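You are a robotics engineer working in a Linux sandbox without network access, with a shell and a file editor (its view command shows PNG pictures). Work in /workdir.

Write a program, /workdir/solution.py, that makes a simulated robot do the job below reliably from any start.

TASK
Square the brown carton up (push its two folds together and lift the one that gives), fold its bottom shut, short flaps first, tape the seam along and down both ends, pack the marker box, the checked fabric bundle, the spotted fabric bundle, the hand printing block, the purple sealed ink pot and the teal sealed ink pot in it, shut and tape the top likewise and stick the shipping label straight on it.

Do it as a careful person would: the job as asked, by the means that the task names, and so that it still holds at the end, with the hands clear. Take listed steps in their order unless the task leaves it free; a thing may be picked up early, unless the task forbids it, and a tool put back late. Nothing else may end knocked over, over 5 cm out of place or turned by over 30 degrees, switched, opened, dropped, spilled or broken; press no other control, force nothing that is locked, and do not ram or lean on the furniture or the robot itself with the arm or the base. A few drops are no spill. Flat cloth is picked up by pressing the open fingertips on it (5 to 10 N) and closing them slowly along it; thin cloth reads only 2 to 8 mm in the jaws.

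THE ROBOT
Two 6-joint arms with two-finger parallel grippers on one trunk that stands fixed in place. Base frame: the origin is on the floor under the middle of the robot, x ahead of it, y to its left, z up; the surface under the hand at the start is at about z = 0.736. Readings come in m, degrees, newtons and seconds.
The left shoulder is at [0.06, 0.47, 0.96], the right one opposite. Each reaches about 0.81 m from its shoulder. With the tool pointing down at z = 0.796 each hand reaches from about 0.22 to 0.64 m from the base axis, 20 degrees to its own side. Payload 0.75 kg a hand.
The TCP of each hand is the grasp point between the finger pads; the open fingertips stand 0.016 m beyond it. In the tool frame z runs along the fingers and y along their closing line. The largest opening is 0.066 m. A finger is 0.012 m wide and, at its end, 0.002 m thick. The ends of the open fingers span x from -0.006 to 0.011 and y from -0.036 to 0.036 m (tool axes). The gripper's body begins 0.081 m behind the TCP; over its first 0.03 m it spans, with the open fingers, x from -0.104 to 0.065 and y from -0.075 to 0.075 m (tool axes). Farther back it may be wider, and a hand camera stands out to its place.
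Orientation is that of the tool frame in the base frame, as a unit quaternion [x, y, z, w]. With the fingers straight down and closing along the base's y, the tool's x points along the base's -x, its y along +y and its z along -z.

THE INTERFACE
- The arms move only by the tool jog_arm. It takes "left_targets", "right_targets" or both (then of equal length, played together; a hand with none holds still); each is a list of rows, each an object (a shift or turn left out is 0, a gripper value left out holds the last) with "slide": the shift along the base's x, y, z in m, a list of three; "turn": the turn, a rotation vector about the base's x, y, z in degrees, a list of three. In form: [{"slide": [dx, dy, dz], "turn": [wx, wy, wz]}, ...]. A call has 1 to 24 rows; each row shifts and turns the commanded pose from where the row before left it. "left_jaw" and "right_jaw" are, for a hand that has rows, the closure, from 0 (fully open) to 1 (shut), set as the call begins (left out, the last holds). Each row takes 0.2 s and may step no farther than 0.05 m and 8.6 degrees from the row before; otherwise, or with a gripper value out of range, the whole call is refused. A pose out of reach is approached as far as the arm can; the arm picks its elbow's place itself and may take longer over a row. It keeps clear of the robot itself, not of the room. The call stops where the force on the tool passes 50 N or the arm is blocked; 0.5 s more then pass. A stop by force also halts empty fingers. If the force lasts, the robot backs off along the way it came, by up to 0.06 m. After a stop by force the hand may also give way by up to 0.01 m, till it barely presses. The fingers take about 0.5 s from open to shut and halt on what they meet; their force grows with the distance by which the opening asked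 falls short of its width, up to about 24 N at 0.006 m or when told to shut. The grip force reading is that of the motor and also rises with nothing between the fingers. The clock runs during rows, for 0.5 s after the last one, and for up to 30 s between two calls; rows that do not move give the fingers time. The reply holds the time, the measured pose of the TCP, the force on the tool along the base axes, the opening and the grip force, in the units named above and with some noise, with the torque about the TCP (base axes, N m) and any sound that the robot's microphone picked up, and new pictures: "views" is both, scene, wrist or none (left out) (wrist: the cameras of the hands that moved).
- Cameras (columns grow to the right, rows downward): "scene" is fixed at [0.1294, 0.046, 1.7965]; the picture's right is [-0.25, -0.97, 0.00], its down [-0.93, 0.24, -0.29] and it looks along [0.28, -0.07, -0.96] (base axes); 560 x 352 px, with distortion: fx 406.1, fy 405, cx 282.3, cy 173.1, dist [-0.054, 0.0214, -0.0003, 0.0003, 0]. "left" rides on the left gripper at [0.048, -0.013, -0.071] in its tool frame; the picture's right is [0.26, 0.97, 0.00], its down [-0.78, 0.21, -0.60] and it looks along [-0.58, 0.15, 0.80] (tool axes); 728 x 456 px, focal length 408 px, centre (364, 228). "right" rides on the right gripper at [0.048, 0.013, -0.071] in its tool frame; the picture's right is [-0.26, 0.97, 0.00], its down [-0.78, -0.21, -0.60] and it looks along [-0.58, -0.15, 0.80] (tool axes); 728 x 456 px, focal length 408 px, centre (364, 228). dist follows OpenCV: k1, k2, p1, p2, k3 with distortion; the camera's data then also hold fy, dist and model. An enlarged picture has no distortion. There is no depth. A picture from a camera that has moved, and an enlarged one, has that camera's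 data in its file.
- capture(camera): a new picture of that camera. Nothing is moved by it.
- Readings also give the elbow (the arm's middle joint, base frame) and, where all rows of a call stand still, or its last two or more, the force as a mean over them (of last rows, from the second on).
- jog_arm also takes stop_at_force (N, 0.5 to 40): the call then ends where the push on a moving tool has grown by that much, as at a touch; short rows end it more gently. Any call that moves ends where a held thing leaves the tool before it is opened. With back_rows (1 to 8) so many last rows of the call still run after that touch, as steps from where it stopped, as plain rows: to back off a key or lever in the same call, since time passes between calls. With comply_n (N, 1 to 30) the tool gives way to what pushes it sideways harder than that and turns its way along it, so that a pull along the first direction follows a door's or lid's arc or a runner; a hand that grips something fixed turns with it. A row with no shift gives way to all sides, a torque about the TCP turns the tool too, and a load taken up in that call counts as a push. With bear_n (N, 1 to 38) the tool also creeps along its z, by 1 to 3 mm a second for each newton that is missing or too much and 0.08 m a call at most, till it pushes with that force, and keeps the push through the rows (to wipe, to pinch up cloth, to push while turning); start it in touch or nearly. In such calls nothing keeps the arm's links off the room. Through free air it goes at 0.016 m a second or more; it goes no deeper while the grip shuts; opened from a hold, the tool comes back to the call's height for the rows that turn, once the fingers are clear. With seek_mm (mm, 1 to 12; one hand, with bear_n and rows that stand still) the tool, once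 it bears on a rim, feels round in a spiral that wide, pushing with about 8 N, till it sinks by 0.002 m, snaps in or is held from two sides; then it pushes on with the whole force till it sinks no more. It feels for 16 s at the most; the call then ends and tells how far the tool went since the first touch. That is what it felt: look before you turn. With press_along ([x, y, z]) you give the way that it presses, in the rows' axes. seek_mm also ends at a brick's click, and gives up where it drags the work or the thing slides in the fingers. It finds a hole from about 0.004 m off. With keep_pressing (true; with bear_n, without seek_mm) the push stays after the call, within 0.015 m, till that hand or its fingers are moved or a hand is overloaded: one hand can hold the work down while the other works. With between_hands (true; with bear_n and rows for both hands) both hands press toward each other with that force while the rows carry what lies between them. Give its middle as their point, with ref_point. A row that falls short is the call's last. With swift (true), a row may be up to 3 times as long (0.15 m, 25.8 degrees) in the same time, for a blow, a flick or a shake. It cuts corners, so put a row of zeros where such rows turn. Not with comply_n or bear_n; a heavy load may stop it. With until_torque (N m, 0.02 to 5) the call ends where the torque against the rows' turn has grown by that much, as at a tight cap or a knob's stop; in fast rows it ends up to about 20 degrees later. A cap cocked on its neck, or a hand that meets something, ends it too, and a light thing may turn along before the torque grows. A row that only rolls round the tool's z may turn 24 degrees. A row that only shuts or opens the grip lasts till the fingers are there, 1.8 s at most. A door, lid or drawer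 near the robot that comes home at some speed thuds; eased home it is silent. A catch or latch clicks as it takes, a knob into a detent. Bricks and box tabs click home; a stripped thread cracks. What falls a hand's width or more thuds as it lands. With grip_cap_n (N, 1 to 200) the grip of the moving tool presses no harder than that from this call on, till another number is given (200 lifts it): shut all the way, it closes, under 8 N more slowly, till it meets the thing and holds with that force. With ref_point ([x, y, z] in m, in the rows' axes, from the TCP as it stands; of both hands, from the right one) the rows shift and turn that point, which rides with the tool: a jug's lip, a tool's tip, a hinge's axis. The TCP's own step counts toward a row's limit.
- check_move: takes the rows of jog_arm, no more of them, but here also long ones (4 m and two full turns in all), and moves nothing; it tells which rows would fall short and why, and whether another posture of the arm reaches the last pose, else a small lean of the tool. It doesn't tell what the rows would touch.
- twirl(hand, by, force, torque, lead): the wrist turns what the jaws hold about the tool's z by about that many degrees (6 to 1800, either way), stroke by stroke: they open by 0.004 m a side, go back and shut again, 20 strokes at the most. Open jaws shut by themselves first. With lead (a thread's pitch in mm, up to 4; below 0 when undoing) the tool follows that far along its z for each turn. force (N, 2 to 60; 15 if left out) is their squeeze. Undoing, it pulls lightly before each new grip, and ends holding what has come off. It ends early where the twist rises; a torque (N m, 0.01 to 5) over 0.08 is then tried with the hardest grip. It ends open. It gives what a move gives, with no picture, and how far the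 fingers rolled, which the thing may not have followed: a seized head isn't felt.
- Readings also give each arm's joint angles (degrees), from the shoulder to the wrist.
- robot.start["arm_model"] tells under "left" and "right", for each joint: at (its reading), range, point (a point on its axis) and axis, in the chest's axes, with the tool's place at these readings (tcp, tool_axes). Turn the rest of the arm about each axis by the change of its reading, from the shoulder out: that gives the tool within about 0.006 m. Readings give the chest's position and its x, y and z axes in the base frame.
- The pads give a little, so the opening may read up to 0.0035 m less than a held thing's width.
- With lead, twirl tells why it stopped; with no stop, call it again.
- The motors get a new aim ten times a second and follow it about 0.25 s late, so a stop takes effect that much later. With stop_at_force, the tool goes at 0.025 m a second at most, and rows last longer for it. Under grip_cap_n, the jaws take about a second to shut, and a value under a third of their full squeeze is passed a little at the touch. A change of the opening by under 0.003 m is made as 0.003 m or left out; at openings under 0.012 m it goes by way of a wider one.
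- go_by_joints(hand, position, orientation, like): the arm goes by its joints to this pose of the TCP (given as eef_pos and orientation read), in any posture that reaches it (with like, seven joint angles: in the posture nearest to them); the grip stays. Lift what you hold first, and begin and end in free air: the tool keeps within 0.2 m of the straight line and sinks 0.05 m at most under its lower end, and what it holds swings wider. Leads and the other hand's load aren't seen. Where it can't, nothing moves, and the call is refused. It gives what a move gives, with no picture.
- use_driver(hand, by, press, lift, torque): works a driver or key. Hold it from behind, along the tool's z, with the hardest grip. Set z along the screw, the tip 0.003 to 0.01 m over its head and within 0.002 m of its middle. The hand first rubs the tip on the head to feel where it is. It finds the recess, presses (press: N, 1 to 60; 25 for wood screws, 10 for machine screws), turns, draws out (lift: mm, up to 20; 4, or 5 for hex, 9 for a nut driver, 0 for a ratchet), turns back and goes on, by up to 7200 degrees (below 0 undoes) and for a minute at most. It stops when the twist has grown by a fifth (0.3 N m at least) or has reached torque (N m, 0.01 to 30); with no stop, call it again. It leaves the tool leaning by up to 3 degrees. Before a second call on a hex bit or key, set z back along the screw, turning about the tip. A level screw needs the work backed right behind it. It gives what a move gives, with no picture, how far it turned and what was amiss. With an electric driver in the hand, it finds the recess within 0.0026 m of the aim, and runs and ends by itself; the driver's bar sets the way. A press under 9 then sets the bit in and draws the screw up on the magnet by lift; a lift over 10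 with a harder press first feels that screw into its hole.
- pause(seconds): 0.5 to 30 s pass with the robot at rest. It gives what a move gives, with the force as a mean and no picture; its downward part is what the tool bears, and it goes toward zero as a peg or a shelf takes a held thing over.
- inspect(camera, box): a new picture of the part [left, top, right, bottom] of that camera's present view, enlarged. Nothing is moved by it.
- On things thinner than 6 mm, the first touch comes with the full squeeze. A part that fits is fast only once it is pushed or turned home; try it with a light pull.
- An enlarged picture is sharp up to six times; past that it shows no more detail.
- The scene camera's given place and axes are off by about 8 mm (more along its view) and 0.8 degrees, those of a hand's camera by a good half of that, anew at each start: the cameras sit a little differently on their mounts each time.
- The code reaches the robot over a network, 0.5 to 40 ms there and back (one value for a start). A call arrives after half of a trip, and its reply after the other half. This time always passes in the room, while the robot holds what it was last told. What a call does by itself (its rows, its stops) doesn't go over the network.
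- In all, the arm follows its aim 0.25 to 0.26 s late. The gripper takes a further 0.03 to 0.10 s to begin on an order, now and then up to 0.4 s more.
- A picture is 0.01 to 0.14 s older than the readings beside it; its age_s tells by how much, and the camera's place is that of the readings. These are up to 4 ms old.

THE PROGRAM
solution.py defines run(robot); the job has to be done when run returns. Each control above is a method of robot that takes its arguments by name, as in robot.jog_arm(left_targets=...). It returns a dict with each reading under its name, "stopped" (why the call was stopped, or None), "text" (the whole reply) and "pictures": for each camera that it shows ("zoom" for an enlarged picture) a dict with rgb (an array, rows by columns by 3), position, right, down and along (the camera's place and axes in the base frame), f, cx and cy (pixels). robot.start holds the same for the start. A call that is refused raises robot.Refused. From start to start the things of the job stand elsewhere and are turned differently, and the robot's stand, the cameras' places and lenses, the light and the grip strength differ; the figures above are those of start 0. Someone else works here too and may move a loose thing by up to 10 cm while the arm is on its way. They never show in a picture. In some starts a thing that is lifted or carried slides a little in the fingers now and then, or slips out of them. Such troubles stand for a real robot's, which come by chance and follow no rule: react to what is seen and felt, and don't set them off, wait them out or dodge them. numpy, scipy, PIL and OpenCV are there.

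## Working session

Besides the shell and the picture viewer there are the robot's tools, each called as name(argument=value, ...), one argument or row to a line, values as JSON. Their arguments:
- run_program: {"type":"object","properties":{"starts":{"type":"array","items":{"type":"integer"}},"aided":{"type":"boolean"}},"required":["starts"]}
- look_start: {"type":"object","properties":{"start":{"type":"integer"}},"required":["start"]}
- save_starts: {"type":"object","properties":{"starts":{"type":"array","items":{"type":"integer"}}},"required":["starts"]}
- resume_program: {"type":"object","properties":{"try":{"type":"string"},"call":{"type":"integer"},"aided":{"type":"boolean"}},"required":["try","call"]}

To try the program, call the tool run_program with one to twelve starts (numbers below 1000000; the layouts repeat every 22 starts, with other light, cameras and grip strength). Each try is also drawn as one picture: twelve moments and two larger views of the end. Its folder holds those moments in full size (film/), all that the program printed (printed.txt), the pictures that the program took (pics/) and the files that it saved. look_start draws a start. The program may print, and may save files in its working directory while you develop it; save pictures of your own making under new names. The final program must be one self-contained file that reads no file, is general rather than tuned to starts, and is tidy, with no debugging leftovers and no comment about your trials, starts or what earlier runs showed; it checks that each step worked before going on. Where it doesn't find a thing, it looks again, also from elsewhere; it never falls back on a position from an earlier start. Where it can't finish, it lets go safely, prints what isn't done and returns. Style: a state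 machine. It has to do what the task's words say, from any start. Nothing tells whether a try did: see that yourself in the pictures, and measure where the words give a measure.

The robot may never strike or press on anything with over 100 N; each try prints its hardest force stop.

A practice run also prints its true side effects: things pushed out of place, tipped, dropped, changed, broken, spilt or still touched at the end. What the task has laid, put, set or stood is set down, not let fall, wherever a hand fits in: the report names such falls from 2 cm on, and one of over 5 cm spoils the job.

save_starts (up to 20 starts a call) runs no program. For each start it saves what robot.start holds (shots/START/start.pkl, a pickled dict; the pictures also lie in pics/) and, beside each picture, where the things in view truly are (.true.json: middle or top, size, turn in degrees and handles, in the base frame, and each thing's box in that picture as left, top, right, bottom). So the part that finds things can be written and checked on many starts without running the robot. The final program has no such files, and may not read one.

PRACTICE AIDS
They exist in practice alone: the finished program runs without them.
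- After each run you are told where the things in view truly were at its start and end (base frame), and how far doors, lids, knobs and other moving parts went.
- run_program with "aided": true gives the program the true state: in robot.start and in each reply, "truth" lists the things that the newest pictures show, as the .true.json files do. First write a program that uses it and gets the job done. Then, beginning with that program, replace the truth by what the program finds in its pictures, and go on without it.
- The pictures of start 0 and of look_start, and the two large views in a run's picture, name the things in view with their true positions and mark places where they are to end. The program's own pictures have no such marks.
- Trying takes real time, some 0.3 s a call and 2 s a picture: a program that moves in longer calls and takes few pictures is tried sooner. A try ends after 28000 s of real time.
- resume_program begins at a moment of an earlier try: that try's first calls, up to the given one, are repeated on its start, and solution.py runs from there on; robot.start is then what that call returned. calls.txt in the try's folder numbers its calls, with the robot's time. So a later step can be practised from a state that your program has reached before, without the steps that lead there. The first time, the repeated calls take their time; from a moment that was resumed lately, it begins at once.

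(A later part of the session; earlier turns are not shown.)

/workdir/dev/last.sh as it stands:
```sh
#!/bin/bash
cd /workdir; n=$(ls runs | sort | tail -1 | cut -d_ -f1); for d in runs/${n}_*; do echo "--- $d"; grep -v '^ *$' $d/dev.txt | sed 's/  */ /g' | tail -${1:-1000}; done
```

run_program(
  starts=[3,17],
  aided=true,
)

```text
start 3: the program ran to its end; ended at 200 s after 148 calls; force stops 0; side effects: kit carton back is still touched; kit carton back bottom is still touched; kit carton right bottom is still touched; kit carton left bottom is still touched; picture: runs/075_start3/film.png
truly, at the start (base frame, m): brown carton middle [0.456, 0.062, 0.742], turned -102.0 degrees; marker box middle [0.657, 0.293, 0.751], turned -104.0 degrees; brown carton inside top [0.412, 0.071, 0.829], turned -102.0 degrees; checked fabric bundle middle [0.325, 0.412, 0.757], turned -70.0 degrees; spotted fabric bundle middle [0.51, 0.44, 0.757], turned -100.0 degrees; hand printing block middle [0.497, 0.31, 0.762], turned -96.0 degrees; sealed ink pot middle [0.335, 0.31, 0.761], turned -51.0 degrees; sealed ink pot middle [0.427, 0.311, 0.761], turned -79.0 degrees; shipping label middle [0.462, -0.485, 0.816], turned -81.0 degrees; brown carton back bottom flap middle [0.33, -0.085, 0.752], turned to 0.0 degrees (shut 90.0, open 0.0); brown carton back wall middle [0.421, -0.104, 0.752], turned to 178.0 degrees (shut 90.0, open 0.0); brown carton front bottom flap middle [0.364, 0.081, 0.742], turned to 0.0 degrees (shut 90.0, open 0.0); brown carton left bottom flap middle [0.375, 0.115, 0.749], turned to 0.0 degrees (shut 90.0, open 0.0); brown carton left wall middle [0.463, 0.097, 0.749], turned to 2.0 degrees (shut 90.0, open 0.0);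 brown carton back top flap middle [0.513, -0.123, 0.752], turned to 0.0 degrees (shut 90.0, open 0.0); brown carton front top flap middle [0.548, 0.043, 0.742], turned to 0.0 degrees (shut 90.0, open 0.0)
truly, at the end (base frame, m): brown carton middle [0.334, -0.036, 0.877], turned -88.0 degrees; marker box middle [0.657, 0.293, 0.751], turned -104.0 degrees; brown carton inside top [0.409, -0.029, 0.939], turned -88.0 degrees; checked fabric bundle middle [0.325, 0.412, 0.757], turned -70.0 degrees; spotted fabric bundle middle [0.51, 0.44, 0.757], turned -100.0 degrees; hand printing block middle [0.497, 0.31, 0.762], turned -96.0 degrees; sealed ink pot middle [0.335, 0.31, 0.761], turned -51.0 degrees; sealed ink pot middle [0.427, 0.311, 0.761], turned -79.0 degrees; shipping label middle [0.462, -0.485, 0.816], turned -81.0 degrees; brown carton right bottom flap middle [0.413, -0.111, 0.946], turned to 91.8 degrees (shut 90.0, open 0.0); brown carton right wall middle [0.422, -0.157, 0.904], turned to 87.7 degrees (shut 90.0, open 0.0); brown carton left bottom flap middle [0.407, 0.047, 0.925], turned to 105.2 degrees (shut 90.0, open 0.0); brown carton back bottom flap middle [0.466, -0.03, 0.998], turned to 25.4 degrees (shut 90.0, open 0.0); brown carton front bottom flap middle [0.313, -0.03, 0.968], turned to -1.4 degrees (shut 90.0, open 0.0); brown carton left wall middle [0.415, 0.086, 0.888], turned to 87.7 degrees (shut 90.0, open 0.0); brown carton right top flap middle [0.442, -0.161, 0.816], turned to 1.2 degrees (shut 90.0, open 0.0)
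truly, parts that move: brown carton back bottom flap turns from 90 (shut) to 0 (open) degrees: 0 at the start, -12.6 to 25.4 on the way, 25.4 at the end; brown carton back wall turns from 90 (shut) to 0 (open) degrees: 178 at the start, 57.8 to 178 on the way, 92.3 at the end; brown carton front bottom flap turns from 90 (shut) to 0 (open) degrees: 0 at the start, -4.7 to 0.1 on the way, -1.4 at the end; brown carton left bottom flap turns from 90 (shut) to 0 (open) degrees: 0 at the start, 0 to 105.2 on the way, 105.2 at the end; brown carton left wall turns from 90 (shut) to 0 (open) degrees: 2 at the start, 2 to 122.2 on the way, 87.7 at the end; brown carton back top flap turns from 90 (shut) to 0 (open) degrees: 0 at the start, -0.3 to 1.2 on the way, 0.6 at the end; brown carton front top flap turns from 90 (shut) to 0 (open) degrees: 0 at the start, 0 to 0 on the way, 0 at the end; brown carton right top flap turns from 90 (shut) to 0 (open) degrees: -0 at the start, -0 to 1.3 on the way, 1.2 at the end

start 17: the program ran to its end; ended at 182 s after 136 calls; force stops 0; side effects: kit carton back bottom is still touched; kit carton left bottom is still touched; picture: runs/075_start17/film.png
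truly, at the start (base frame, m): brown carton middle [0.421, -0.04, 0.736], turned -84.0 degrees; marker box middle [0.666, 0.229, 0.744], turned -85.0 degrees; brown carton inside top [0.377, -0.045, 0.823], turned -84.0 degrees; checked fabric bundle middle [0.398, 0.3, 0.75], turned -62.0 degrees; spotted fabric bundle middle [0.549, 0.275, 0.75], turned -67.0 degrees; hand printing block middle [0.58, 0.154, 0.756], turned -113.0 degrees; sealed ink pot middle [0.391, 0.181, 0.755], turned -66.0 degrees; sealed ink pot middle [0.472, 0.196, 0.755], turned -102.0 degrees; shipping label middle [0.41, -0.586, 0.809], turned -67.0 degrees; brown carton front bottom flap middle [0.328, -0.051, 0.736], turned to 0.0 degrees (shut 90.0, open 0.0); brown carton left bottom flap middle [0.328, -0.015, 0.743], turned to 0.0 degrees (shut 90.0, open 0.0); brown carton back bottom flap middle [0.347, -0.22, 0.746], turned to 0.0 degrees (shut 90.0, open 0.0); brown carton left wall middle [0.418, -0.005, 0.743], turned to 2.0 degrees (shut 90.0, open 0.0); brown carton back wall middle [0.44, -0.209, 0.746], turned to 178.0 degrees (shut 90.0, open 0.0); brown carton left top flap middle [0.507, 0.004, 0.743], turned to 0.0 degrees (shut 90.0, open 0.0); brown carton front top flap middle [0.515, -0.03, 0.736], turned to 0.0 degrees (shut 90.0, open 0.0)
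truly, at the end (base frame, m): brown carton middle [0.333, -0.07, 0.871], turned -94.0 degrees; marker box middle [0.666, 0.229, 0.744], turned -85.0 degrees; brown carton inside top [0.42, -0.076, 0.914], turned -94.0 degrees; checked fabric bundle middle [0.398, 0.3, 0.75], turned -62.0 degrees; spotted fabric bundle middle [0.549, 0.275, 0.75], turned -67.0 degrees; hand printing block middle [0.58, 0.154, 0.756], turned -113.0 degrees; sealed ink pot middle [0.391, 0.181, 0.755], turned -66.0 degrees; sealed ink pot middle [0.472, 0.196, 0.755], turned -102.0 degrees; shipping label middle [0.41, -0.586, 0.809], turned -67.0 degrees; brown carton back bottom flap middle [0.489, -0.154, 0.963], turned to -4.6 degrees (shut 90.0, open 0.0); brown carton left bottom flap middle [0.41, -0.007, 0.956], turned to 25.6 degrees (shut 90.0, open 0.0); brown carton back wall middle [0.485, -0.154, 0.869], turned to 115.2 degrees (shut 90.0, open 0.0); brown carton left wall middle [0.419, 0.009, 0.87], turned to 64.8 degrees (shut 90.0, open 0.0); brown carton front bottom flap middle [0.327, -0.07, 0.964], turned to -9.8 degrees (shut 90.0, open 0.0); brown carton right bottom flap middle [0.4, -0.233, 0.96], turned to 0.0 degrees (shut 90.0, open 0.0); brown carton left top flap middle [0.418, 0.01, 0.78], turned to -1.2 degrees (shut 90.0, open 0.0)
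truly, parts that move: brown carton front bottom flap turns from 90 (shut) to 0 (open) degrees: 0 at the start, -9.8 to 0 on the way, -9.8 at the end; brown carton left bottom flap turns from 90 (shut) to 0 (open) degrees: 0 at the start, 0 to 25.6 on the way, 25.6 at the end; brown carton back bottom flap turns from 90 (shut) to 0 (open) degrees: 0 at the start, -14.6 to 0.3 on the way, -4.6 at the end; brown carton left wall turns from 90 (shut) to 0 (open) degrees: 2 at the start, 2 to 124.5 on the way, 64.8 at the end; brown carton back wall turns from 90 (shut) to 0 (open) degrees: 178 at the start, 55.5 to 178 on the way, 115.2 at the end; brown carton left top flap turns from 90 (shut) to 0 (open) degrees: 0 at the start, -1.2 to 0.1 on the way, -1.2 at the end; brown carton front top flap turns from 90 (shut) to 0 (open) degrees: 0 at the start, 0 to 0 on the way, 0 at the end; brown carton back top flap turns from 90 (shut) to 0 (open) degrees: 0 at the start, -0.4 to 2 on the way, 2 at the end
```

```bash
cd /workdir; dev/last.sh | grep -v "get_ready\|take_stock"
```

```text
--- runs/075_start17
 card 0.97 table 0.011 42 seen [ 0.565 -0.11 ] 7 th 2/None err [-1. -2. 2.] 0.7 t0 
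== 60 line_up t=66 k=1.25
 card 0.97 table 0.009 61 seen [ 0.566 -0.111] 6 th 2/None err [ 0. -2. -1.] 0.4 t0 
 table seen 0.7330 felt 0.7323 0.7328 edge 0.281 -6
along -0.020000000000000046 span 0.4081666858418199
== 76 square_up t=94 k=1.25
2 0 0.1; 5 0 0.5; 7 0 0.5; 10 0 1.6; 14 0 3.0; 18 0 4.9; 22 0 7.8; span 0.20060099622584637
 card 0.97 table 0.012 97 seen [ 0.581 -0.07 ] 3 th 37/None err [-0. -3. -2.] -0.3 t0 
== 98 stand_up t=124 k=1.25
 card 0.89 table 0.032 113 seen [ 0.411 -0.1 ] -5 th 59/60 err [ 10. 2. -12.] -2.1 t94 
== 114 push_square t=148 k=1.25
 card 0.88 table 0.030 120 seen [ 0.407 -0.108] -4 th 66/67 err [ 9. 0. -13.] -1.1 t94 
== 121 fold_left t=163 k=1.25
 card 0.80 table 0.168 135 seen [ 0.409 -0.113] -5 th 67/65 err [-0. -2. -2.] -0.7 t91 bb-5 lb26 fb-10
fold_left: the carton is not as it should be
 bb-5 lb26 fb-10
end 136
--- runs/075_start3
 card 0.95 table 0.010 42 seen [ 0.574 -0.051] -12 th 2/None err [ 3. -1. -4.] -0.3 t0 
== 60 line_up t=66 k=1.25
 card 0.95 table 0.011 61 seen [ 0.572 -0.051] -12 th 2/None err [ 1. -1. -1.] -0.5 t0 
 table seen 0.7397 felt 0.7394 0.7418 edge 0.276 4
along -5.551115123125783e-17 span 0.40759475427124264
== 77 square_up t=95 k=1.25
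2 0 0.2; 5 0 0.2; 7 0 0.7; 10 0 1.5; 14 0 3.0; 18 0 5.6; 22 0 8.3; span 0.20588421710032906
 card 0.94 table 0.017 98 seen [0.586 0.031] 0 th 36/None err [ 2. -1. 0.] -0.7 t0 
== 99 stand_up t=124 k=1.25
 card 0.88 table 0.021 114 seen [ 0.402 -0.013] -3 th 63/64 err [ 3. -0. -3.] -1.0 t91 
== 115 push_square t=149 k=1.25
 card 0.87 table 0.028 121 seen [ 0.4 -0.018] -2 th 65/66 err [ 3. -1. -3.] -0.0 t91 
== 122 fold_left t=164 k=1.25
 card 0.91 table 0.030 136 seen [ 0.39 -0.046] -2 th 87/88 err [ 3. 2. -1.] -0.7 t90 bb-3 lb95
 bb-3 lb95
== 137 fold_right t=182 k=1.16
fold_right: the left hand does not hold the flap
 rb92 lb105 bb25
end 148
```

```bash
cd /workdir; wc -l src/*.py dev/*.py; cat src/10_geometry.py
```

```text
   225 src/10_geometry.py
   322 src/20_rig.py
   164 src/30_calibration.py
   123 src/40_sight.py
    30 src/45_things.py
   147 src/50_carton.py
   522 src/60_job.py
    31 dev/ana.py
     1 dev/arg.py
    43 dev/b0.py
    21 dev/b1.py
    14 dev/b2.py
    23 dev/b3.py
    19 dev/b4.py
    22 dev/b5.py
    12 dev/b6.py
    14 dev/b7.py
    77 dev/base.py
    13 dev/c1.py
    25 dev/c2.py
    19 dev/col.py
    34 dev/cv.py
    52 dev/dry.py
    26 dev/e1.py
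    23 dev/e2.py
    15 dev/e3.py
    16 dev/e4.py
    39 dev/e5.py
     6 dev/ed.py
   123 dev/explore.py
    29 dev/f0.py
    24 dev/f1.py
    22 dev/f2.py
    21 dev/f3.py
    13 dev/fine.py
    56 dev/fit.py
    21 dev/forces.py
    17 dev/g1.py
    16 dev/g2.py
    15 dev/g3.py
    13 dev/gun.py
    65 dev/hooks.py
    97 dev/jobhooks.py
    24 dev/k1.py
    16 dev/l1.py
    15 dev/l2.py
    10 dev/lay.py
    29 dev/lib.py
    16 dev/m1.py
    12 dev/p1.py
    51 dev/pick_poses.py
    22 dev/q1.py
    18 dev/q2.py
     5 dev/q3.py
    14 dev/q4.py
    43 dev/s1.py
    43 dev/s2.py
    30 dev/s3.py
    48 dev/s4.py
    11 dev/s5.py
    83 dev/sfm.py
    16 dev/sq.py
     5 dev/t.py
    35 dev/t0.py
    16 dev/t1.py
    18 dev/t2.py
    17 dev/t3.py
    29 dev/t4.py
    16 dev/t5.py
    17 dev/tr.py
    18 dev/u1.py
    17 dev/u2.py
  3304 total
"""Erect, pack, tape and label a carton with two arms."""

import itertools
import math
from collections import Counter, namedtuple
from functools import cached_property

import cv2
import numpy as np
from scipy import optimize, sparse
from scipy.spatial.transform import Rotation


class Trouble(Exception):
    """A step did not work."""


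# ---------------------------------------------------------------- geometry
# Lengths are in metres and angles in degrees.

X, Y, UP = np.eye(3)


def vec(*values):
    return np.array(values, float)


def norm(v):
    return float(np.linalg.norm(v))


def unit(v):
    return np.asarray(v, float) / norm(v)


def sin(angle):
    return math.sin(math.radians(angle))


def cos(angle):
    return math.cos(math.radians(angle))


def atan2(y, x):
    return math.degrees(math.atan2(y, x))


def wrap(angle, period=360.0):
    return (angle + period / 2) % period - period / 2


def heading(angle):
    return vec(cos(angle), sin(angle), 0)


def bearing(v):
    return atan2(v[1], v[0])


def level(v):
    return vec(v[0], v[1], 0)


def rot(axis, angle):
    x, y, z = unit(axis)
    cross = np.array([[0, -z, y], [z, 0, -x], [-y, x, 0]])
    return np.eye(3) + sin(angle) * cross + (1 - cos(angle)) * cross @ cross


def turned(turn):
    return Rotation.from_rotvec(turn, degrees=True).as_matrix()


def turn_of(axes):
    return Rotation.from_matrix(axes).as_rotvec(degrees=True)


def frame(z, y):
    """Axes with the given z, and a y as near to the given one as may be."""
    z = unit(z)
    y = unit(y - z * (y @ z))
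    return np.column_stack([np.cross(y, z), y, z])


def pitched(direction, tilt):
    """Tool axes that lean from straight down toward a level direction, with the jaws closing across it."""
    return frame(direction * sin(tilt) - UP * cos(tilt), np.cross(UP, direction))


class Pose(namedtuple("Pose", "p R")):
    """A place and a set of axes."""

    @property
    def yaw(self):
        return bearing(self.R[:, 0])

    def at(self, *local):
        return self.p + self.R @ vec(*local)

    def points(self, local):
        return self.p + np.asarray(local) @ self.R.T

    def local(self, points):
        return (np.asarray(points) - self.p) @ self.R

    def then(self, other):
        return Pose(self.p + self.R @ other.p, self.R @ other.R)

    def inverse(self):
        return Pose(-self.R.T @ self.p, self.R.T)

    def moved(self, shift):
        return Pose(self.p + shift, self.R)

    def swung(self, point, axis, angle):
        R = rot(axis, angle)
        return Pose(point + R @ (self.p - point), R @ self.R)

    def toward(self, other, share):
        return Pose(self.p + share * (other.p - self.p), turned(share * turn_of(other.R @ self.R.T)) @ self.R)


def placed(x, y, z, yaw):
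    return Pose(vec(x, y, z), rot(UP, yaw))


TIP = vec(0.0025, 0, 0.016)
WIDE, SHUT = 0.066, 0.0
WAYS = np.array([heading(angle) * cos(rise) + UP * sin(rise) for angle in range(0, 360, 5) for rise in (0, 35)] + [UP])


def tip_at(point, axes, aside=0.0):
    """The tool pose that brings the fingers' end to a place; `aside` picks a point on their closing line."""
    return Pose(point - axes @ (TIP + aside * Y), axes)


def hand_points(opening):
    """Points all over a hand's surface, in its tool frame."""
    points = []
    for side, back in itertools.product((1, -1), np.linspace(0, 0.09, 10)):
        wide, thick = np.interp(back, [0, 0.065], [0.006, 0.027]), np.interp(back, [0, 0.06], [0.002, 0.027])
        points += [(TIP[0] + x, side * (opening / 2 + y), back) for x in (-wide, 0, wide) for y in (0, thick)]
    points += itertools.product((-0.018, 0.018), np.linspace(-0.075, 0.075, 11), (0.09, 0.114))
    for x, back in ((0.04, 0.086), (0.064, 0.086), (0.064, 0.108), (-0.05, 0.11), (-0.078, 0.11), (-0.106, 0.112), (-0.115, 0.133)):
        points += [(x, y, back) for y in (-0.024, 0, 0.024)]
    return np.array(points) * vec(1, 1, -1) + TIP * UP


def clearance(points, pieces):
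    """About how far the points keep from the nearest of some convex pieces that stand on the table."""
    extents = points @ WAYS.T
    return float(min((extents - (piece @ WAYS.T).max(0)).max(1).min() for piece in pieces))


# -------------------------------------------------------------- kinematics
# Joint vectors leave out the fixed third joint. `side` is 1 for the left arm and -1 for the right.

JOINT_RANGE = np.array([[-175, 175], [-104, 70], [2, 178], [-175, 175], [-105, 126], [-175, 175]], float)
UPPER_ARM, FOREARM, HAND = vec(0.06, 0, 0.3), 0.3, 0.1997


def shoulder(side):
    return vec(0.06, 0.47 * side, 0.96)


def linkage(side, q):
    """The tool pose, and each joint's axis and a point on it."""
    waist = rot(UP, -side * q[0])
    upper = waist @ rot(Y, q[1])
    fore = upper @ rot(Y, q[2])
    rolled = fore @ rot(UP, -side * q[3])
    tool = rolled @ rot(Y, q[4]) @ rot(UP, -side * q[5])
    elbow = shoulder(side) + upper @ UPPER_ARM
    wrist = elbow + fore[:, 2] * FOREARM
    axes = np.array([-side * UP, waist[:, 1], waist[:, 1], -side * fore[:, 2], rolled[:, 1], -side * tool[:, 2]])
    points = np.array([shoulder(side), shoulder(side), elbow, wrist, wrist, wrist])
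    return Pose(wrist + tool[:, 2] * HAND, tool), axes, points


def tool_pose(side, q):
    return linkage(side, q)[0]


def joints_for(side, pose, near=None):
    """Joint angles for a tool pose, and how far they stay inside their ranges (negative out of reach)."""
    d = pose.at(0, 0, -HAND) - shoulder(side)
    a, b = norm(UPPER_ARM), FOREARM
    c = min(max(norm(d), 0.02), a + b - 1e-6)
    crank = atan2(UPPER_ARM[0], UPPER_ARM[2])
    lift = atan2(norm(d[:2]), d[2]) - math.degrees(math.acos((a * a + c * c - b * b) / (2 * a * c))) - crank
    bend = 180 - math.degrees(math.acos((a * a + b * b - c * c) / (2 * a * b))) + crank
    W = (rot(UP, bearing(d)) @ rot(Y, lift + bend)).T @ pose.R
    q = vec(-side * bearing(d), lift, bend, -side * atan2(W[1, 2], W[0, 2]),
            atan2(norm(W[:2, 2]), W[2, 2]), -side * atan2(W[2, 1], -W[2, 0]))
    if near is not None:
        flipped = q * vec(1, 1, 1, 1, -1, 1) + vec(0, 0, 0, 180, 0, 180)
        q = min((near + wrap(option - near) for option in (q, flipped)), key=lambda o: np.abs(o - near).sum())
    margin = min((q - JOINT_RANGE[:, 0]).min(), (JOINT_RANGE[:, 1] - q).min())
    return q, float(min(margin, 1000 * (a + b - norm(d))))


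def posture(side, pose, bend=1):
    """Joint angles for a tool pose, with the wrist bent down (1) or up (-1)."""
    q = joints_for(side, pose)[0]
    if bend < 0:
        q = wrap(q * vec(1, 1, 1, 1, -1, 1) + vec(0, 0, 0, 180, 0, 180))
    return q


def ease(q):
    """How far a posture stays from the joints' ends, from a stretched elbow and from a straight wrist."""
    return float(min((q - JOINT_RANGE[:, 0]).min() - 8, (JOINT_RANGE[:, 1] - q).min() - 8, q[2] - 42, abs(q[4]) - 12))


def weight_torques(side, q):
    """The torques (N m) with which the arm's own weight loads its joints."""
    tool, axes, points = linkage(side, q)
    base, elbow, wrist = points[1:4]
    masses = ((1, 0.8, base + 0.63 * (elbow - base)), (2, 0.33, elbow + 0.37 * (wrist - elbow)),
              (3, 0.42, elbow + 0.83 * (wrist - elbow)), (4, 0.12, tool.at(0, 0, -0.153)),
              (5, 0.55, tool.at(-0.012, 0, -0.1)))
    torques = np.zeros(6)
    for joint, mass, centre in masses:
        torques[:joint + 1] += (np.cross(centre - points, -9.81 * mass * UP) * axes).sum(1)[:joint + 1]
    return torques
```

```bash
cd /workdir; cat src/20_rig.py
```

```text
# ----------------------------------------------------------------- cameras

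# Colours are log(red / green) and log(blue / green), less the same of the table's top.
PALETTE = {"table": (0, 0), "grey": (0.13, 0.1), "card": (0.34, -0.2), "tape": (0.55, -0.8), "red": (1.1, 0),
           "blue": (-0.47, 0.58), "teal": (-0.5, 0.16), "purple": (0.38, 0.62), "pink": (0.42, 0.25),
           "green": (-0.3, -0.3), "lilac": (0.22, 0.35)}


class View:
    """A picture, the pose of its camera (axes: right, down, along) and how the table looks to that camera."""

    def __init__(self, picture, pose, tint=None):
        self.rgb, self.pose, self.tint = picture["rgb"], pose, tint
        self.f = vec(picture["f"], picture.get("fy") or picture["f"])
        self.centre = vec(picture["cx"], picture["cy"]) - 0.5
        self.dist = picture.get("dist")

    def project(self, points):
        d = self.pose.local(points)
        xy = d[..., :2] / np.maximum(d[..., 2:], 1e-3)
        if self.dist is not None:
            r2 = (xy ** 2).sum(-1, keepdims=True)
            xy = xy * (1 + r2 * (self.dist[0] + r2 * self.dist[1]))
        return self.centre + self.f * xy

    def rays(self, pixels):
        xy = (np.asarray(pixels, float) - self.centre) / self.f
        if self.dist is not None:
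            r2 = (xy ** 2).sum(-1, keepdims=True)
            xy = xy / (1 + r2 * (self.dist[0] + r2 * self.dist[1]))
        return np.concatenate([xy, np.ones_like(xy[..., :1])], -1) @ self.pose.R.T

    def at_height(self, pixels, z):
        rays = self.rays(pixels)
        return self.pose.p + rays * ((z - self.pose.p[2]) / rays[..., 2:])

    def shows(self, pixels, border=2):
        rows, columns = self.rgb.shape[:2]
        return ((pixels >= border) & (pixels <= vec(columns, rows) - 1 - border)).all(-1)

    @cached_property
    def shades(self):
        """Each pixel's two colour numbers and its log brightness."""
        red, green, blue = cv2.split(np.log(cv2.GaussianBlur(np.float32(self.rgb), (0, 0), 0.8) + 4))
        return np.dstack([red - green, blue - green, green])

    @cached_property
    def colours(self):
        shades = self.shades - self.tint
        nearest = np.argmin([((shades[..., :2] - colour) ** 2).sum(-1) for colour in PALETTE.values()], axis=0)
        colours = {name: nearest == index for index, name in enumerate(PALETTE)}
        colours["table"] &= shades[..., 2] > -0.8
        colours["white"] = colours["grey"] & (shades[..., 2] > 0)
        return colours

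    def painted(self, *names):
        return np.any([self.colours[name] for name in names], axis=0)

    def evidence(self, colours):
        return np.float32(self.painted(*colours)) - np.float32(self.painted("table"))


def stated_pose(picture):
    u, _, vt = np.linalg.svd(np.column_stack([picture["right"], picture["down"], picture["along"]]))
    return Pose(np.array(picture["position"], float), u @ vt)


def scene_camera(stated, error):
    return Pose(stated.p + error[:3], turned(error[3:]) @ stated.R)


def hand_camera(side, q, stated, error):
    """Where a hand's camera truly is; `error` holds the joints' zero errors and the shift and turn of its mount."""
    on_tool = tool_pose(side, q).inverse().then(stated)
    return tool_pose(side, q + error[:6]).then(Pose(on_tool.p + error[6:9], turned(error[9:]) @ on_tool.R))


# -------------------------------------------------------------------- arms

class Arm:
    """One arm: its readings, corrected to true poses, and what it has been told."""

    SAG = vec(0, 0.22, -0.17, 0, 0, 0), vec(0, 0.146, 0.162, 0.69, 0.16, 0.66)
    FRICTION = vec(0.1, 0.2, 0.16, 0.1, 0.2, 0.19), vec(0, 0.083, 0.079, 0.2, 0.064, 0)
    STIFFNESS = vec(73, 220, 260, 57, 100, 9.5)

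    def __init__(self, name, side):
        self.name, self.side = name, side
        self.error = np.zeros(12)
        self.push_point = TIP
        self.reading = self.read_q = self.opening = self.tint = self.table = None
        self.aim = self.goal_q = self.push = self.twist = self.trim = self.strain = self.driven = None

    def read(self, reply):
        name = self.name
        self.reading = Pose(np.array(reply[name + "_eef_pos"], float),
                            Rotation.from_quat(reply[name + "_orientation"]).as_matrix())
        coarse = np.delete(reply[name + "_joint angles"], 2)
        fine = joints_for(self.side, self.reading, coarse)[0]
        self.read_q = fine if abs(coarse[4]) > 8 else np.r_[fine[:3], coarse[3:]]
        self.opening = reply[name + "_opening"]

    @property
    def q(self):
        return self.read_q + self.error[:6]

    @property
    def pose(self):
        return tool_pose(self.side, self.q)

    @property
    def goal(self):
        return tool_pose(self.side, self.goal_q)

    def rest(self):
        """Take note that the robot now aims at the pose where the arm stands."""
        self.aim, self.goal_q = self.reading, self.q
        self.strain = np.zeros(6)
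        self.relax()

    def relax(self, push=(0, 0, 0)):
        """From the next move on, press with nothing but the given force."""
        self.push, self.twist, self.trim, self.driven = vec(*push), np.zeros(3), np.zeros(6), np.zeros(6)

    def correct(self, gain=0.85):
        """Trim the aim by what the joints now miss their goal."""
        miss = self.goal_q - self.q
        wanting = np.abs(miss) > vec(0.06, 0.08, 0.08, 0.25, 0.2, 0.4)
        self.trim = np.clip(self.trim + gain * miss * wanting, -3, 3)
        self.driven = np.where(wanting, np.sign(miss), self.driven)

    def levers(self, q):
        tool, axes, points = linkage(self.side, q)
        return np.cross(axes, tool.at(*self.push_point) - points)

    def lag(self):
        return self.goal.at(*self.push_point) - self.pose.at(*self.push_point)

    def give(self, direction):
        """How far the hand yields along a direction for each newton."""
        return float(((self.levers(self.goal_q) @ direction) ** 2 / self.STIFFNESS).sum())

    def aims(self, track):
        """The poses to command so that the joints follow a track in spite of sag, friction and the push wanted."""
        torques = self.levers(track[-1]) @ self.push + linkage(self.side, track[-1])[1] @ self.twist
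        strains = np.linspace(self.strain, self.trim + np.degrees(torques / self.STIFFNESS), len(track) + 1)
        aims = []
        for q, strain in zip(track, strains[1:]):
            self.driven = np.clip(self.driven + (q - self.goal_q) / 0.1, -1, 1)
            self.goal_q, self.strain = q, strain
            load = weight_torques(self.side, q)
            lead = (self.FRICTION[0] + self.FRICTION[1] * np.abs(load)) * self.driven - self.SAG[0] - self.SAG[1] * load
            aims.append(tool_pose(self.side, q - self.error[:6] + lead + strain))
        return aims

    def row_to(self, aim):
        row = {"slide": (aim.p - self.aim.p).tolist(), "turn": turn_of(aim.R @ self.aim.R.T).tolist()}
        self.aim = aim
        return row


def steps_between(a, b, slide, turn):
    return math.ceil(max(norm(b.p - a.p) / slide, norm(turn_of(b.R @ a.R.T)) / turn, 1e-9))


def subdivided(paths, slide, turn):
    """Paths of equal length, given from their starts, in steps that are small enough and keep time."""
    steps = {arm: [] for arm in paths}
    for leg in range(1, len(next(iter(paths.values())))):
        count = max(steps_between(path[leg - 1], path[leg], slide, turn) for path in paths.values())
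        for arm, path in paths.items():
            steps[arm] += [path[leg - 1].toward(path[leg], step / count) for step in range(1, count + 1)]
    return steps


def evened(tracks, most=7):
    """Joint tracks of equal length, given from their starts, with more steps where a joint would turn fast."""
    jumps = np.max([np.abs(np.diff(track, axis=0)).max(1) for track in tracks.values()], axis=0)
    return {arm: [q for a, b, jump in zip(track, track[1:], jumps) for q in np.linspace(a, b, int(jump / most) + 2)[1:]]
            for arm, track in tracks.items()}


class Rig:
    """The robot, moved and seen in true coordinates."""

    ROW_TIME, MAX_ROWS, MAX_SLIDE, MAX_TURN = 0.2, 24, 0.049, 8.5

    def __init__(self, robot):
        self.robot = robot
        self.left, self.right = self.arms = Arm("left", 1), Arm("right", -1)
        self.scene_error, self.scene_tint = np.zeros(6), None
        self.scene_picture = robot.start["pictures"]["scene"]
        self.reply = None
        self.note(robot.start)
        for arm in self.arms:
            arm.rest()

    def note(self, reply):
        if "left_eef_pos" in reply:
            self.reply = reply
            for arm in self.arms:
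                arm.read(reply)

    def call(self, control, **arguments):
        try:
            reply = getattr(self.robot, control)(**arguments)
        except self.robot.Refused as refusal:
            raise Trouble(f"{control} was refused: {refusal}") from refusal
        self.note(reply)
        return reply

    def drive(self, arms, control, **arguments):
        """A call that moves arms. Where it is cut short, they are left aiming at where they stand."""
        try:
            reply = self.call(control, **arguments)
            if reply["stopped"] or "out of reach" in reply["text"]:
                raise Trouble(reply["stopped"] or "a pose was out of reach")
        except Trouble:
            for arm in arms:
                arm.rest()
            raise

    def heard(self, sound):
        return sound in (self.reply.get("heard") or "")

    def go_by_joints(self, arm, q):
        """Go to a posture through free air; afterwards the robot's aim is known exactly."""
        arm.aim = arm.aims([q])[0]
        self.drive([arm], "go_by_joints", hand=arm.name, position=arm.aim.p.tolist(), like=np.insert(q, 2, 0).tolist(),
                   orientation=Rotation.from_matrix(arm.aim.R).as_quat().tolist())

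    def cross(self, arm, track, **options):
        """Play a joint track in free air; where the wrist passes through straight, only going by joints works."""
        track = np.vstack([arm.goal_q, track])
        bend = track[:, 4] * np.sign(track[-1, 4])
        if bend.min() < 0:
            before = max(np.flatnonzero(bend < -12), default=0)
            after = min(np.flatnonzero(bend > 12), default=len(track) - 1)
            self.play({arm: track[:before + 1]}, **options)
            self.go_by_joints(arm, track[after])
            track = track[after:]
        self.play({arm: track}, **options)

    def play(self, tracks, jaws=None, **options):
        """Play joint tracks of equal length, a row for each entry; `jaws` gives openings."""
        options.update({arm.name + "_jaw": 1 - opening / WIDE for arm, opening in (jaws or {}).items() if arm in tracks})
        aims = subdivided({arm: [arm.aim] + arm.aims(track) for arm, track in tracks.items()},
                          self.MAX_SLIDE, self.MAX_TURN)
        length = len(next(iter(aims.values())))
        for part in np.array_split(np.arange(length), math.ceil(length / self.MAX_ROWS)):
            rows = {arm.name + "_targets": [arm.row_to(aims[arm][i]) for i in part] for arm in tracks}
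            self.drive(tracks, "jog_arm", **rows, **options)

    def pace(self, speed):
        """The shift and the turn of a row at a speed."""
        return speed * self.ROW_TIME, float(np.clip(speed * self.ROW_TIME * 230, 2, 7))

    def move(self, paths, speed=0.15, **options):
        """Take each hand straight to a pose, or through a list of poses; all hands keep step."""
        paths = {arm: [arm.goal] + ([path] if isinstance(path, Pose) else list(path)) for arm, path in paths.items()}
        tracks = {arm: [arm.goal_q] for arm in paths}
        for arm, poses in subdivided(paths, *self.pace(speed)).items():
            for pose in poses:
                q, margin = joints_for(arm.side, pose, tracks[arm][-1])
                if margin < 0:
                    raise Trouble(f"the {arm.name} hand cannot reach {np.round(pose.p, 2)}")
                tracks[arm].append(q)
        self.play(evened(tracks), **options)

    def swing(self, postures, speed=0.2, **options):
        """Take each arm to a posture by even turns of its joints."""
        rows = 1
        for arm, q in postures.items():
            if (q < JOINT_RANGE[:, 0]).any() or (q > JOINT_RANGE[:, 1]).any() or q[2] < 20:
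                raise Trouble(f"the {arm.name} arm cannot take the posture {np.round(q)}")
            way = {arm: [tool_pose(arm.side, q) for q in np.linspace(arm.goal_q, q, 3)]}
            rows = max(rows, len(subdivided(way, *self.pace(speed))[arm]), math.ceil(np.abs(q - arm.goal_q).max() / 8))
        tracks = {arm: np.linspace(arm.goal_q, q, rows + 1)[1:] for arm, q in postures.items()}
        if all(q[4] * arm.goal_q[4] > 0 for arm, q in postures.items()):
            self.play(tracks, **options)
        else:
            for arm, track in tracks.items():
                self.cross(arm, track, **options)

    def hold(self, *arms, rows=1, **options):
        self.play({arm: [arm.goal_q] * rows for arm in arms}, **options)

    def grip(self, openings, **options):
        self.hold(*openings, rows=3, jaws=openings, **options)

    def settle(self, *arms, within=0.0012, tries=3):
        """Trim the aim of hands that stand in free air until they are where they were sent."""
        for _ in range(tries):
            off = [arm for arm in arms if norm(arm.pose.p - arm.goal.p) > within]
            if not off:
                return
            for arm in off:
                arm.correct()
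            self.hold(*off)

    def view_of(self, picture, arm=None):
        stated = stated_pose(picture)
        if arm is None:
            return View(picture, scene_camera(stated, self.scene_error), self.scene_tint)
        return View(picture, hand_camera(arm.side, arm.read_q, stated, arm.error), arm.tint)

    def look(self, arm):
        return self.view_of(self.call("capture", camera=arm.name)["pictures"][arm.name], arm)

    def enlarge(self, centre, radius):
        """The scene camera's picture of what lies within a radius of a point, as the robot gives it."""
        whole = self.view_of(self.scene_picture)
        size = vec(*whole.rgb.shape[1::-1])
        half = np.minimum(whole.f[0] * radius / norm(centre - whole.pose.p) * size / size[1], size / 2)
        middle = np.clip(whole.project(centre), half, size - half)
        box = [int(round(v)) for v in (*(middle - half), *(middle + half))]
        return self.call("inspect", camera="scene", box=box)["pictures"]["zoom"]

    def overlook(self, centre, radius):
        return self.view_of(self.enlarge(centre, radius))
```

```bash
cd /workdir; cat src/50_carton.py
```

```text
# -------------------------------------------------------------- the carton
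# Its frame has the origin in the middle of the end that it stands on, x toward the back wall, y along the seam
# toward the left wall and z up the walls. `corner` is the angle between its walls: 2 when flat, 90 when square.

HALF_LONG, HALF_WIDE, WALL, FLAP, BOARD = 0.12, 0.085, 0.101, 0.0855, 0.0035
TUBE = WALL + 2 * FLAP
STRADDLE, LEVERED = 55, 46
CARD = ("card", "tape")
LEFT, RIGHT, BACK, FRONT = range(4)


def lying(x, y, table, yaw, corner):
    """The frame of a carton that lies on its front wall, its middle over (x, y) and its bottom toward the robot."""
    away = heading(yaw)
    return Pose(vec(x, y, table + BOARD + HALF_WIDE * sin(corner)) + away * TUBE / 2,
                np.column_stack([UP, np.cross(UP, away), -away]))


class Flap:
    """One of the four upper flaps; its fold is 0 when it stands in line with its wall and 90 when it is shut."""

    def __init__(self, hinge, inward, up, half_length):
        self.hinge, self.inward, self.up, self.half_length = hinge, inward, up, half_length
        self.axis = np.cross(up, inward)

    def outward(self, fold):
        return self.up * sin(fold) - self.inward * cos(fold)

    def point(self, fold, radius, along):
        """A point of its outer face."""
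        return (self.hinge + self.axis * along + radius * (self.up * cos(fold) + self.inward * sin(fold))
                + BOARD * self.outward(fold))

    def sheet(self, fold, length):
        outer = [self.point(fold, radius, along) for radius in (0, length) for along in (-self.half_length, self.half_length)]
        return np.vstack([outer, outer - BOARD * self.outward(fold)])

    def torque(self, fold):
        """About what it takes to crease it (N m)."""
        return np.interp(fold, [0, 5, 22, 55, 75, 90], [0, 1.8, 3.2, 3.9, 3.9, 3.2]) * self.half_length


class Carton(namedtuple("Carton", "pose corner upright")):
    """The carton as it was last seen; it is upright once it stands on its shut bottom."""

    @property
    def rim(self):
        return WALL + (BOARD if self.upright else FLAP)

    @property
    def lid(self):
        """The frame in the middle of the shut flaps' upper face."""
        return self.pose.moved((self.rim + 0.0015) * UP)

    @property
    def middle(self):
        return self.pose.at(0, 0, (self.rim + FLAP) / 2)

    def sheared(self, corner):
        """The carton as it would stand at another corner angle while its back wall is held."""
        shift = HALF_WIDE * (heading(self.corner - 90) - heading(corner - 90))
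        return Carton(self.pose.moved(self.pose.R @ shift), corner, self.upright)

    @property
    def flaps(self):
        across = heading(self.corner - 90)
        ends = [(sign * HALF_LONG * Y - BOARD * UP, -sign * heading(self.corner), HALF_WIDE) for sign in (1, -1)]
        sides = [(sign * HALF_WIDE * across, -sign * X, HALF_LONG) for sign in (1, -1)]
        return [Flap(self.pose.at(*(hinge + self.rim * UP)), self.pose.R @ inward, self.pose.R[:, 2], half_length)
                for hinge, inward, half_length in ends + sides]

    def pinch(self, side):
        """The right hand's pose on the upright back (1) or front (-1) flap."""
        return self.lid.then(tip_at(vec(side * (HALF_WIDE + BOARD / 2), -0.04, FLAP - 0.035), pitched(Y, 36)))

    def pieces(self, folds=(0, 0, 0, 0)):
        pieces = [flap.sheet(fold, FLAP) for flap, fold in zip(self.flaps, folds)]
        walls = [flap.sheet(0, -self.pose.local(flap.hinge)[2]) for flap in self.flaps]
        return pieces + ([np.vstack(walls)] if self.upright else walls)


def flat_carton(x, y, yaw, table):
    return [np.vstack(Carton(lying(x, y, table, yaw, 2), 2, False).pieces())]


def straddle(crease, yaw, corner, gap=0.0):
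    """Tool poses (left, right) in which the open jaws straddle the two folds of a carton that rests on a crease."""
    left = heading(yaw + 90)
    front = atan2(HALF_WIDE * sin(corner), HALF_LONG + HALF_WIDE * cos(corner)) * np.interp(corner, [2, 20], [0, 1])
    front += np.interp(corner, [70, 120], [0, 8])
    end = corner - front
    spread = np.interp(corner, [2, 45, 90], [12, 14, 25])
    seated = np.interp(corner, [22, 45], [0, 1])
    poses = []
    for side, length, lower, upper in ((1, 2 * HALF_LONG, front, end), (-1, 2 * HALF_WIDE, end, front)):
        out, tilt = side * left, upper + spread
        rising, under = out * cos(lower) + UP * sin(lower), out * sin(lower) - UP * cos(lower)
        tip = (crease + rising * (length - seated * WIDE * sin(spread) / sin(corner)) + under * seated * BOARD
               + out * gap - UP * np.interp(corner, [2, 20], [0.0015 if side > 0 else 0.003, 0]))
        axes = frame(-out * sin(tilt) - UP * cos(tilt), left * cos(tilt) - side * UP * sin(tilt))
        poses.append(tip_at(tip, axes, side * WIDE / 2))
    return poses


def back_pinch(bend):
    """The right hand's pose on the back flap of the open tube, in the carton's frame, with that flap bent in."""
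    axes = frame(vec(0, sin(30), -cos(30)), X)
    return tip_at(vec(HALF_WIDE + BOARD / 2, -0.04, TUBE - 0.04), axes).swung(vec(HALF_WIDE, 0, WALL + FLAP), Y, -bend)


def standing_track(q, start, end):
    """The right arm's joint track that turns the pinched tube from one frame to another, just clear of the table."""
    corners = np.vstack(Carton(Pose(HALF_WIDE * (X - heading(-38)), np.eye(3)), 52, False).pieces())
    middle, final, track = corners.mean(0), posture(-1, end.moved(0.012 * UP).then(back_pinch(-7))), []
    for done in np.linspace(0, 1, 37)[1:]:
        even = q + (final - q) * done
        held = back_pinch(np.interp(done, [0, 0.3, 1], [-18, -4, -7])).inverse()
        wanted = start.at(*middle) * (1 - done) + end.at(*middle) * done
        wanted[2] = end.p[2] + np.interp(done, [0, 0.2, 0.5, 1], [0, 0, 0.018, 0.012])

        def miss(arm_joints):
            tube = tool_pose(-1, np.r_[arm_joints, even[3:]]).then(held)
            return np.r_[tube.at(*middle)[:2], tube.points(corners)[:, 2].min()] - wanted

        track.append(np.r_[optimize.least_squares(miss, even[:3]).x, even[3:]])
    return track


def touching(point, outward, axes, aside=0.0):
    """The tool pose in which the edge of a fingertip rests on a face at a point."""
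    return tip_at(point + outward * (np.abs(outward @ axes) @ vec(0.006, 0.0012, 0)), axes, aside)


class Stroke(namedtuple("Stroke", "arm flap radius along axes aside", defaults=[0.0])):
    """How a fingertip folds a flap: where it touches the flap, and how the hand is held."""

    def point(self, fold):
        return self.flap.point(fold, self.radius, self.along)

    def pose(self, fold, gap=0.0):
        outward = self.flap.outward(fold)
        return touching(self.point(fold) + gap * outward, outward, self.axes, self.aside)

    def force(self, fold):
        return self.flap.torque(fold) / self.radius
```

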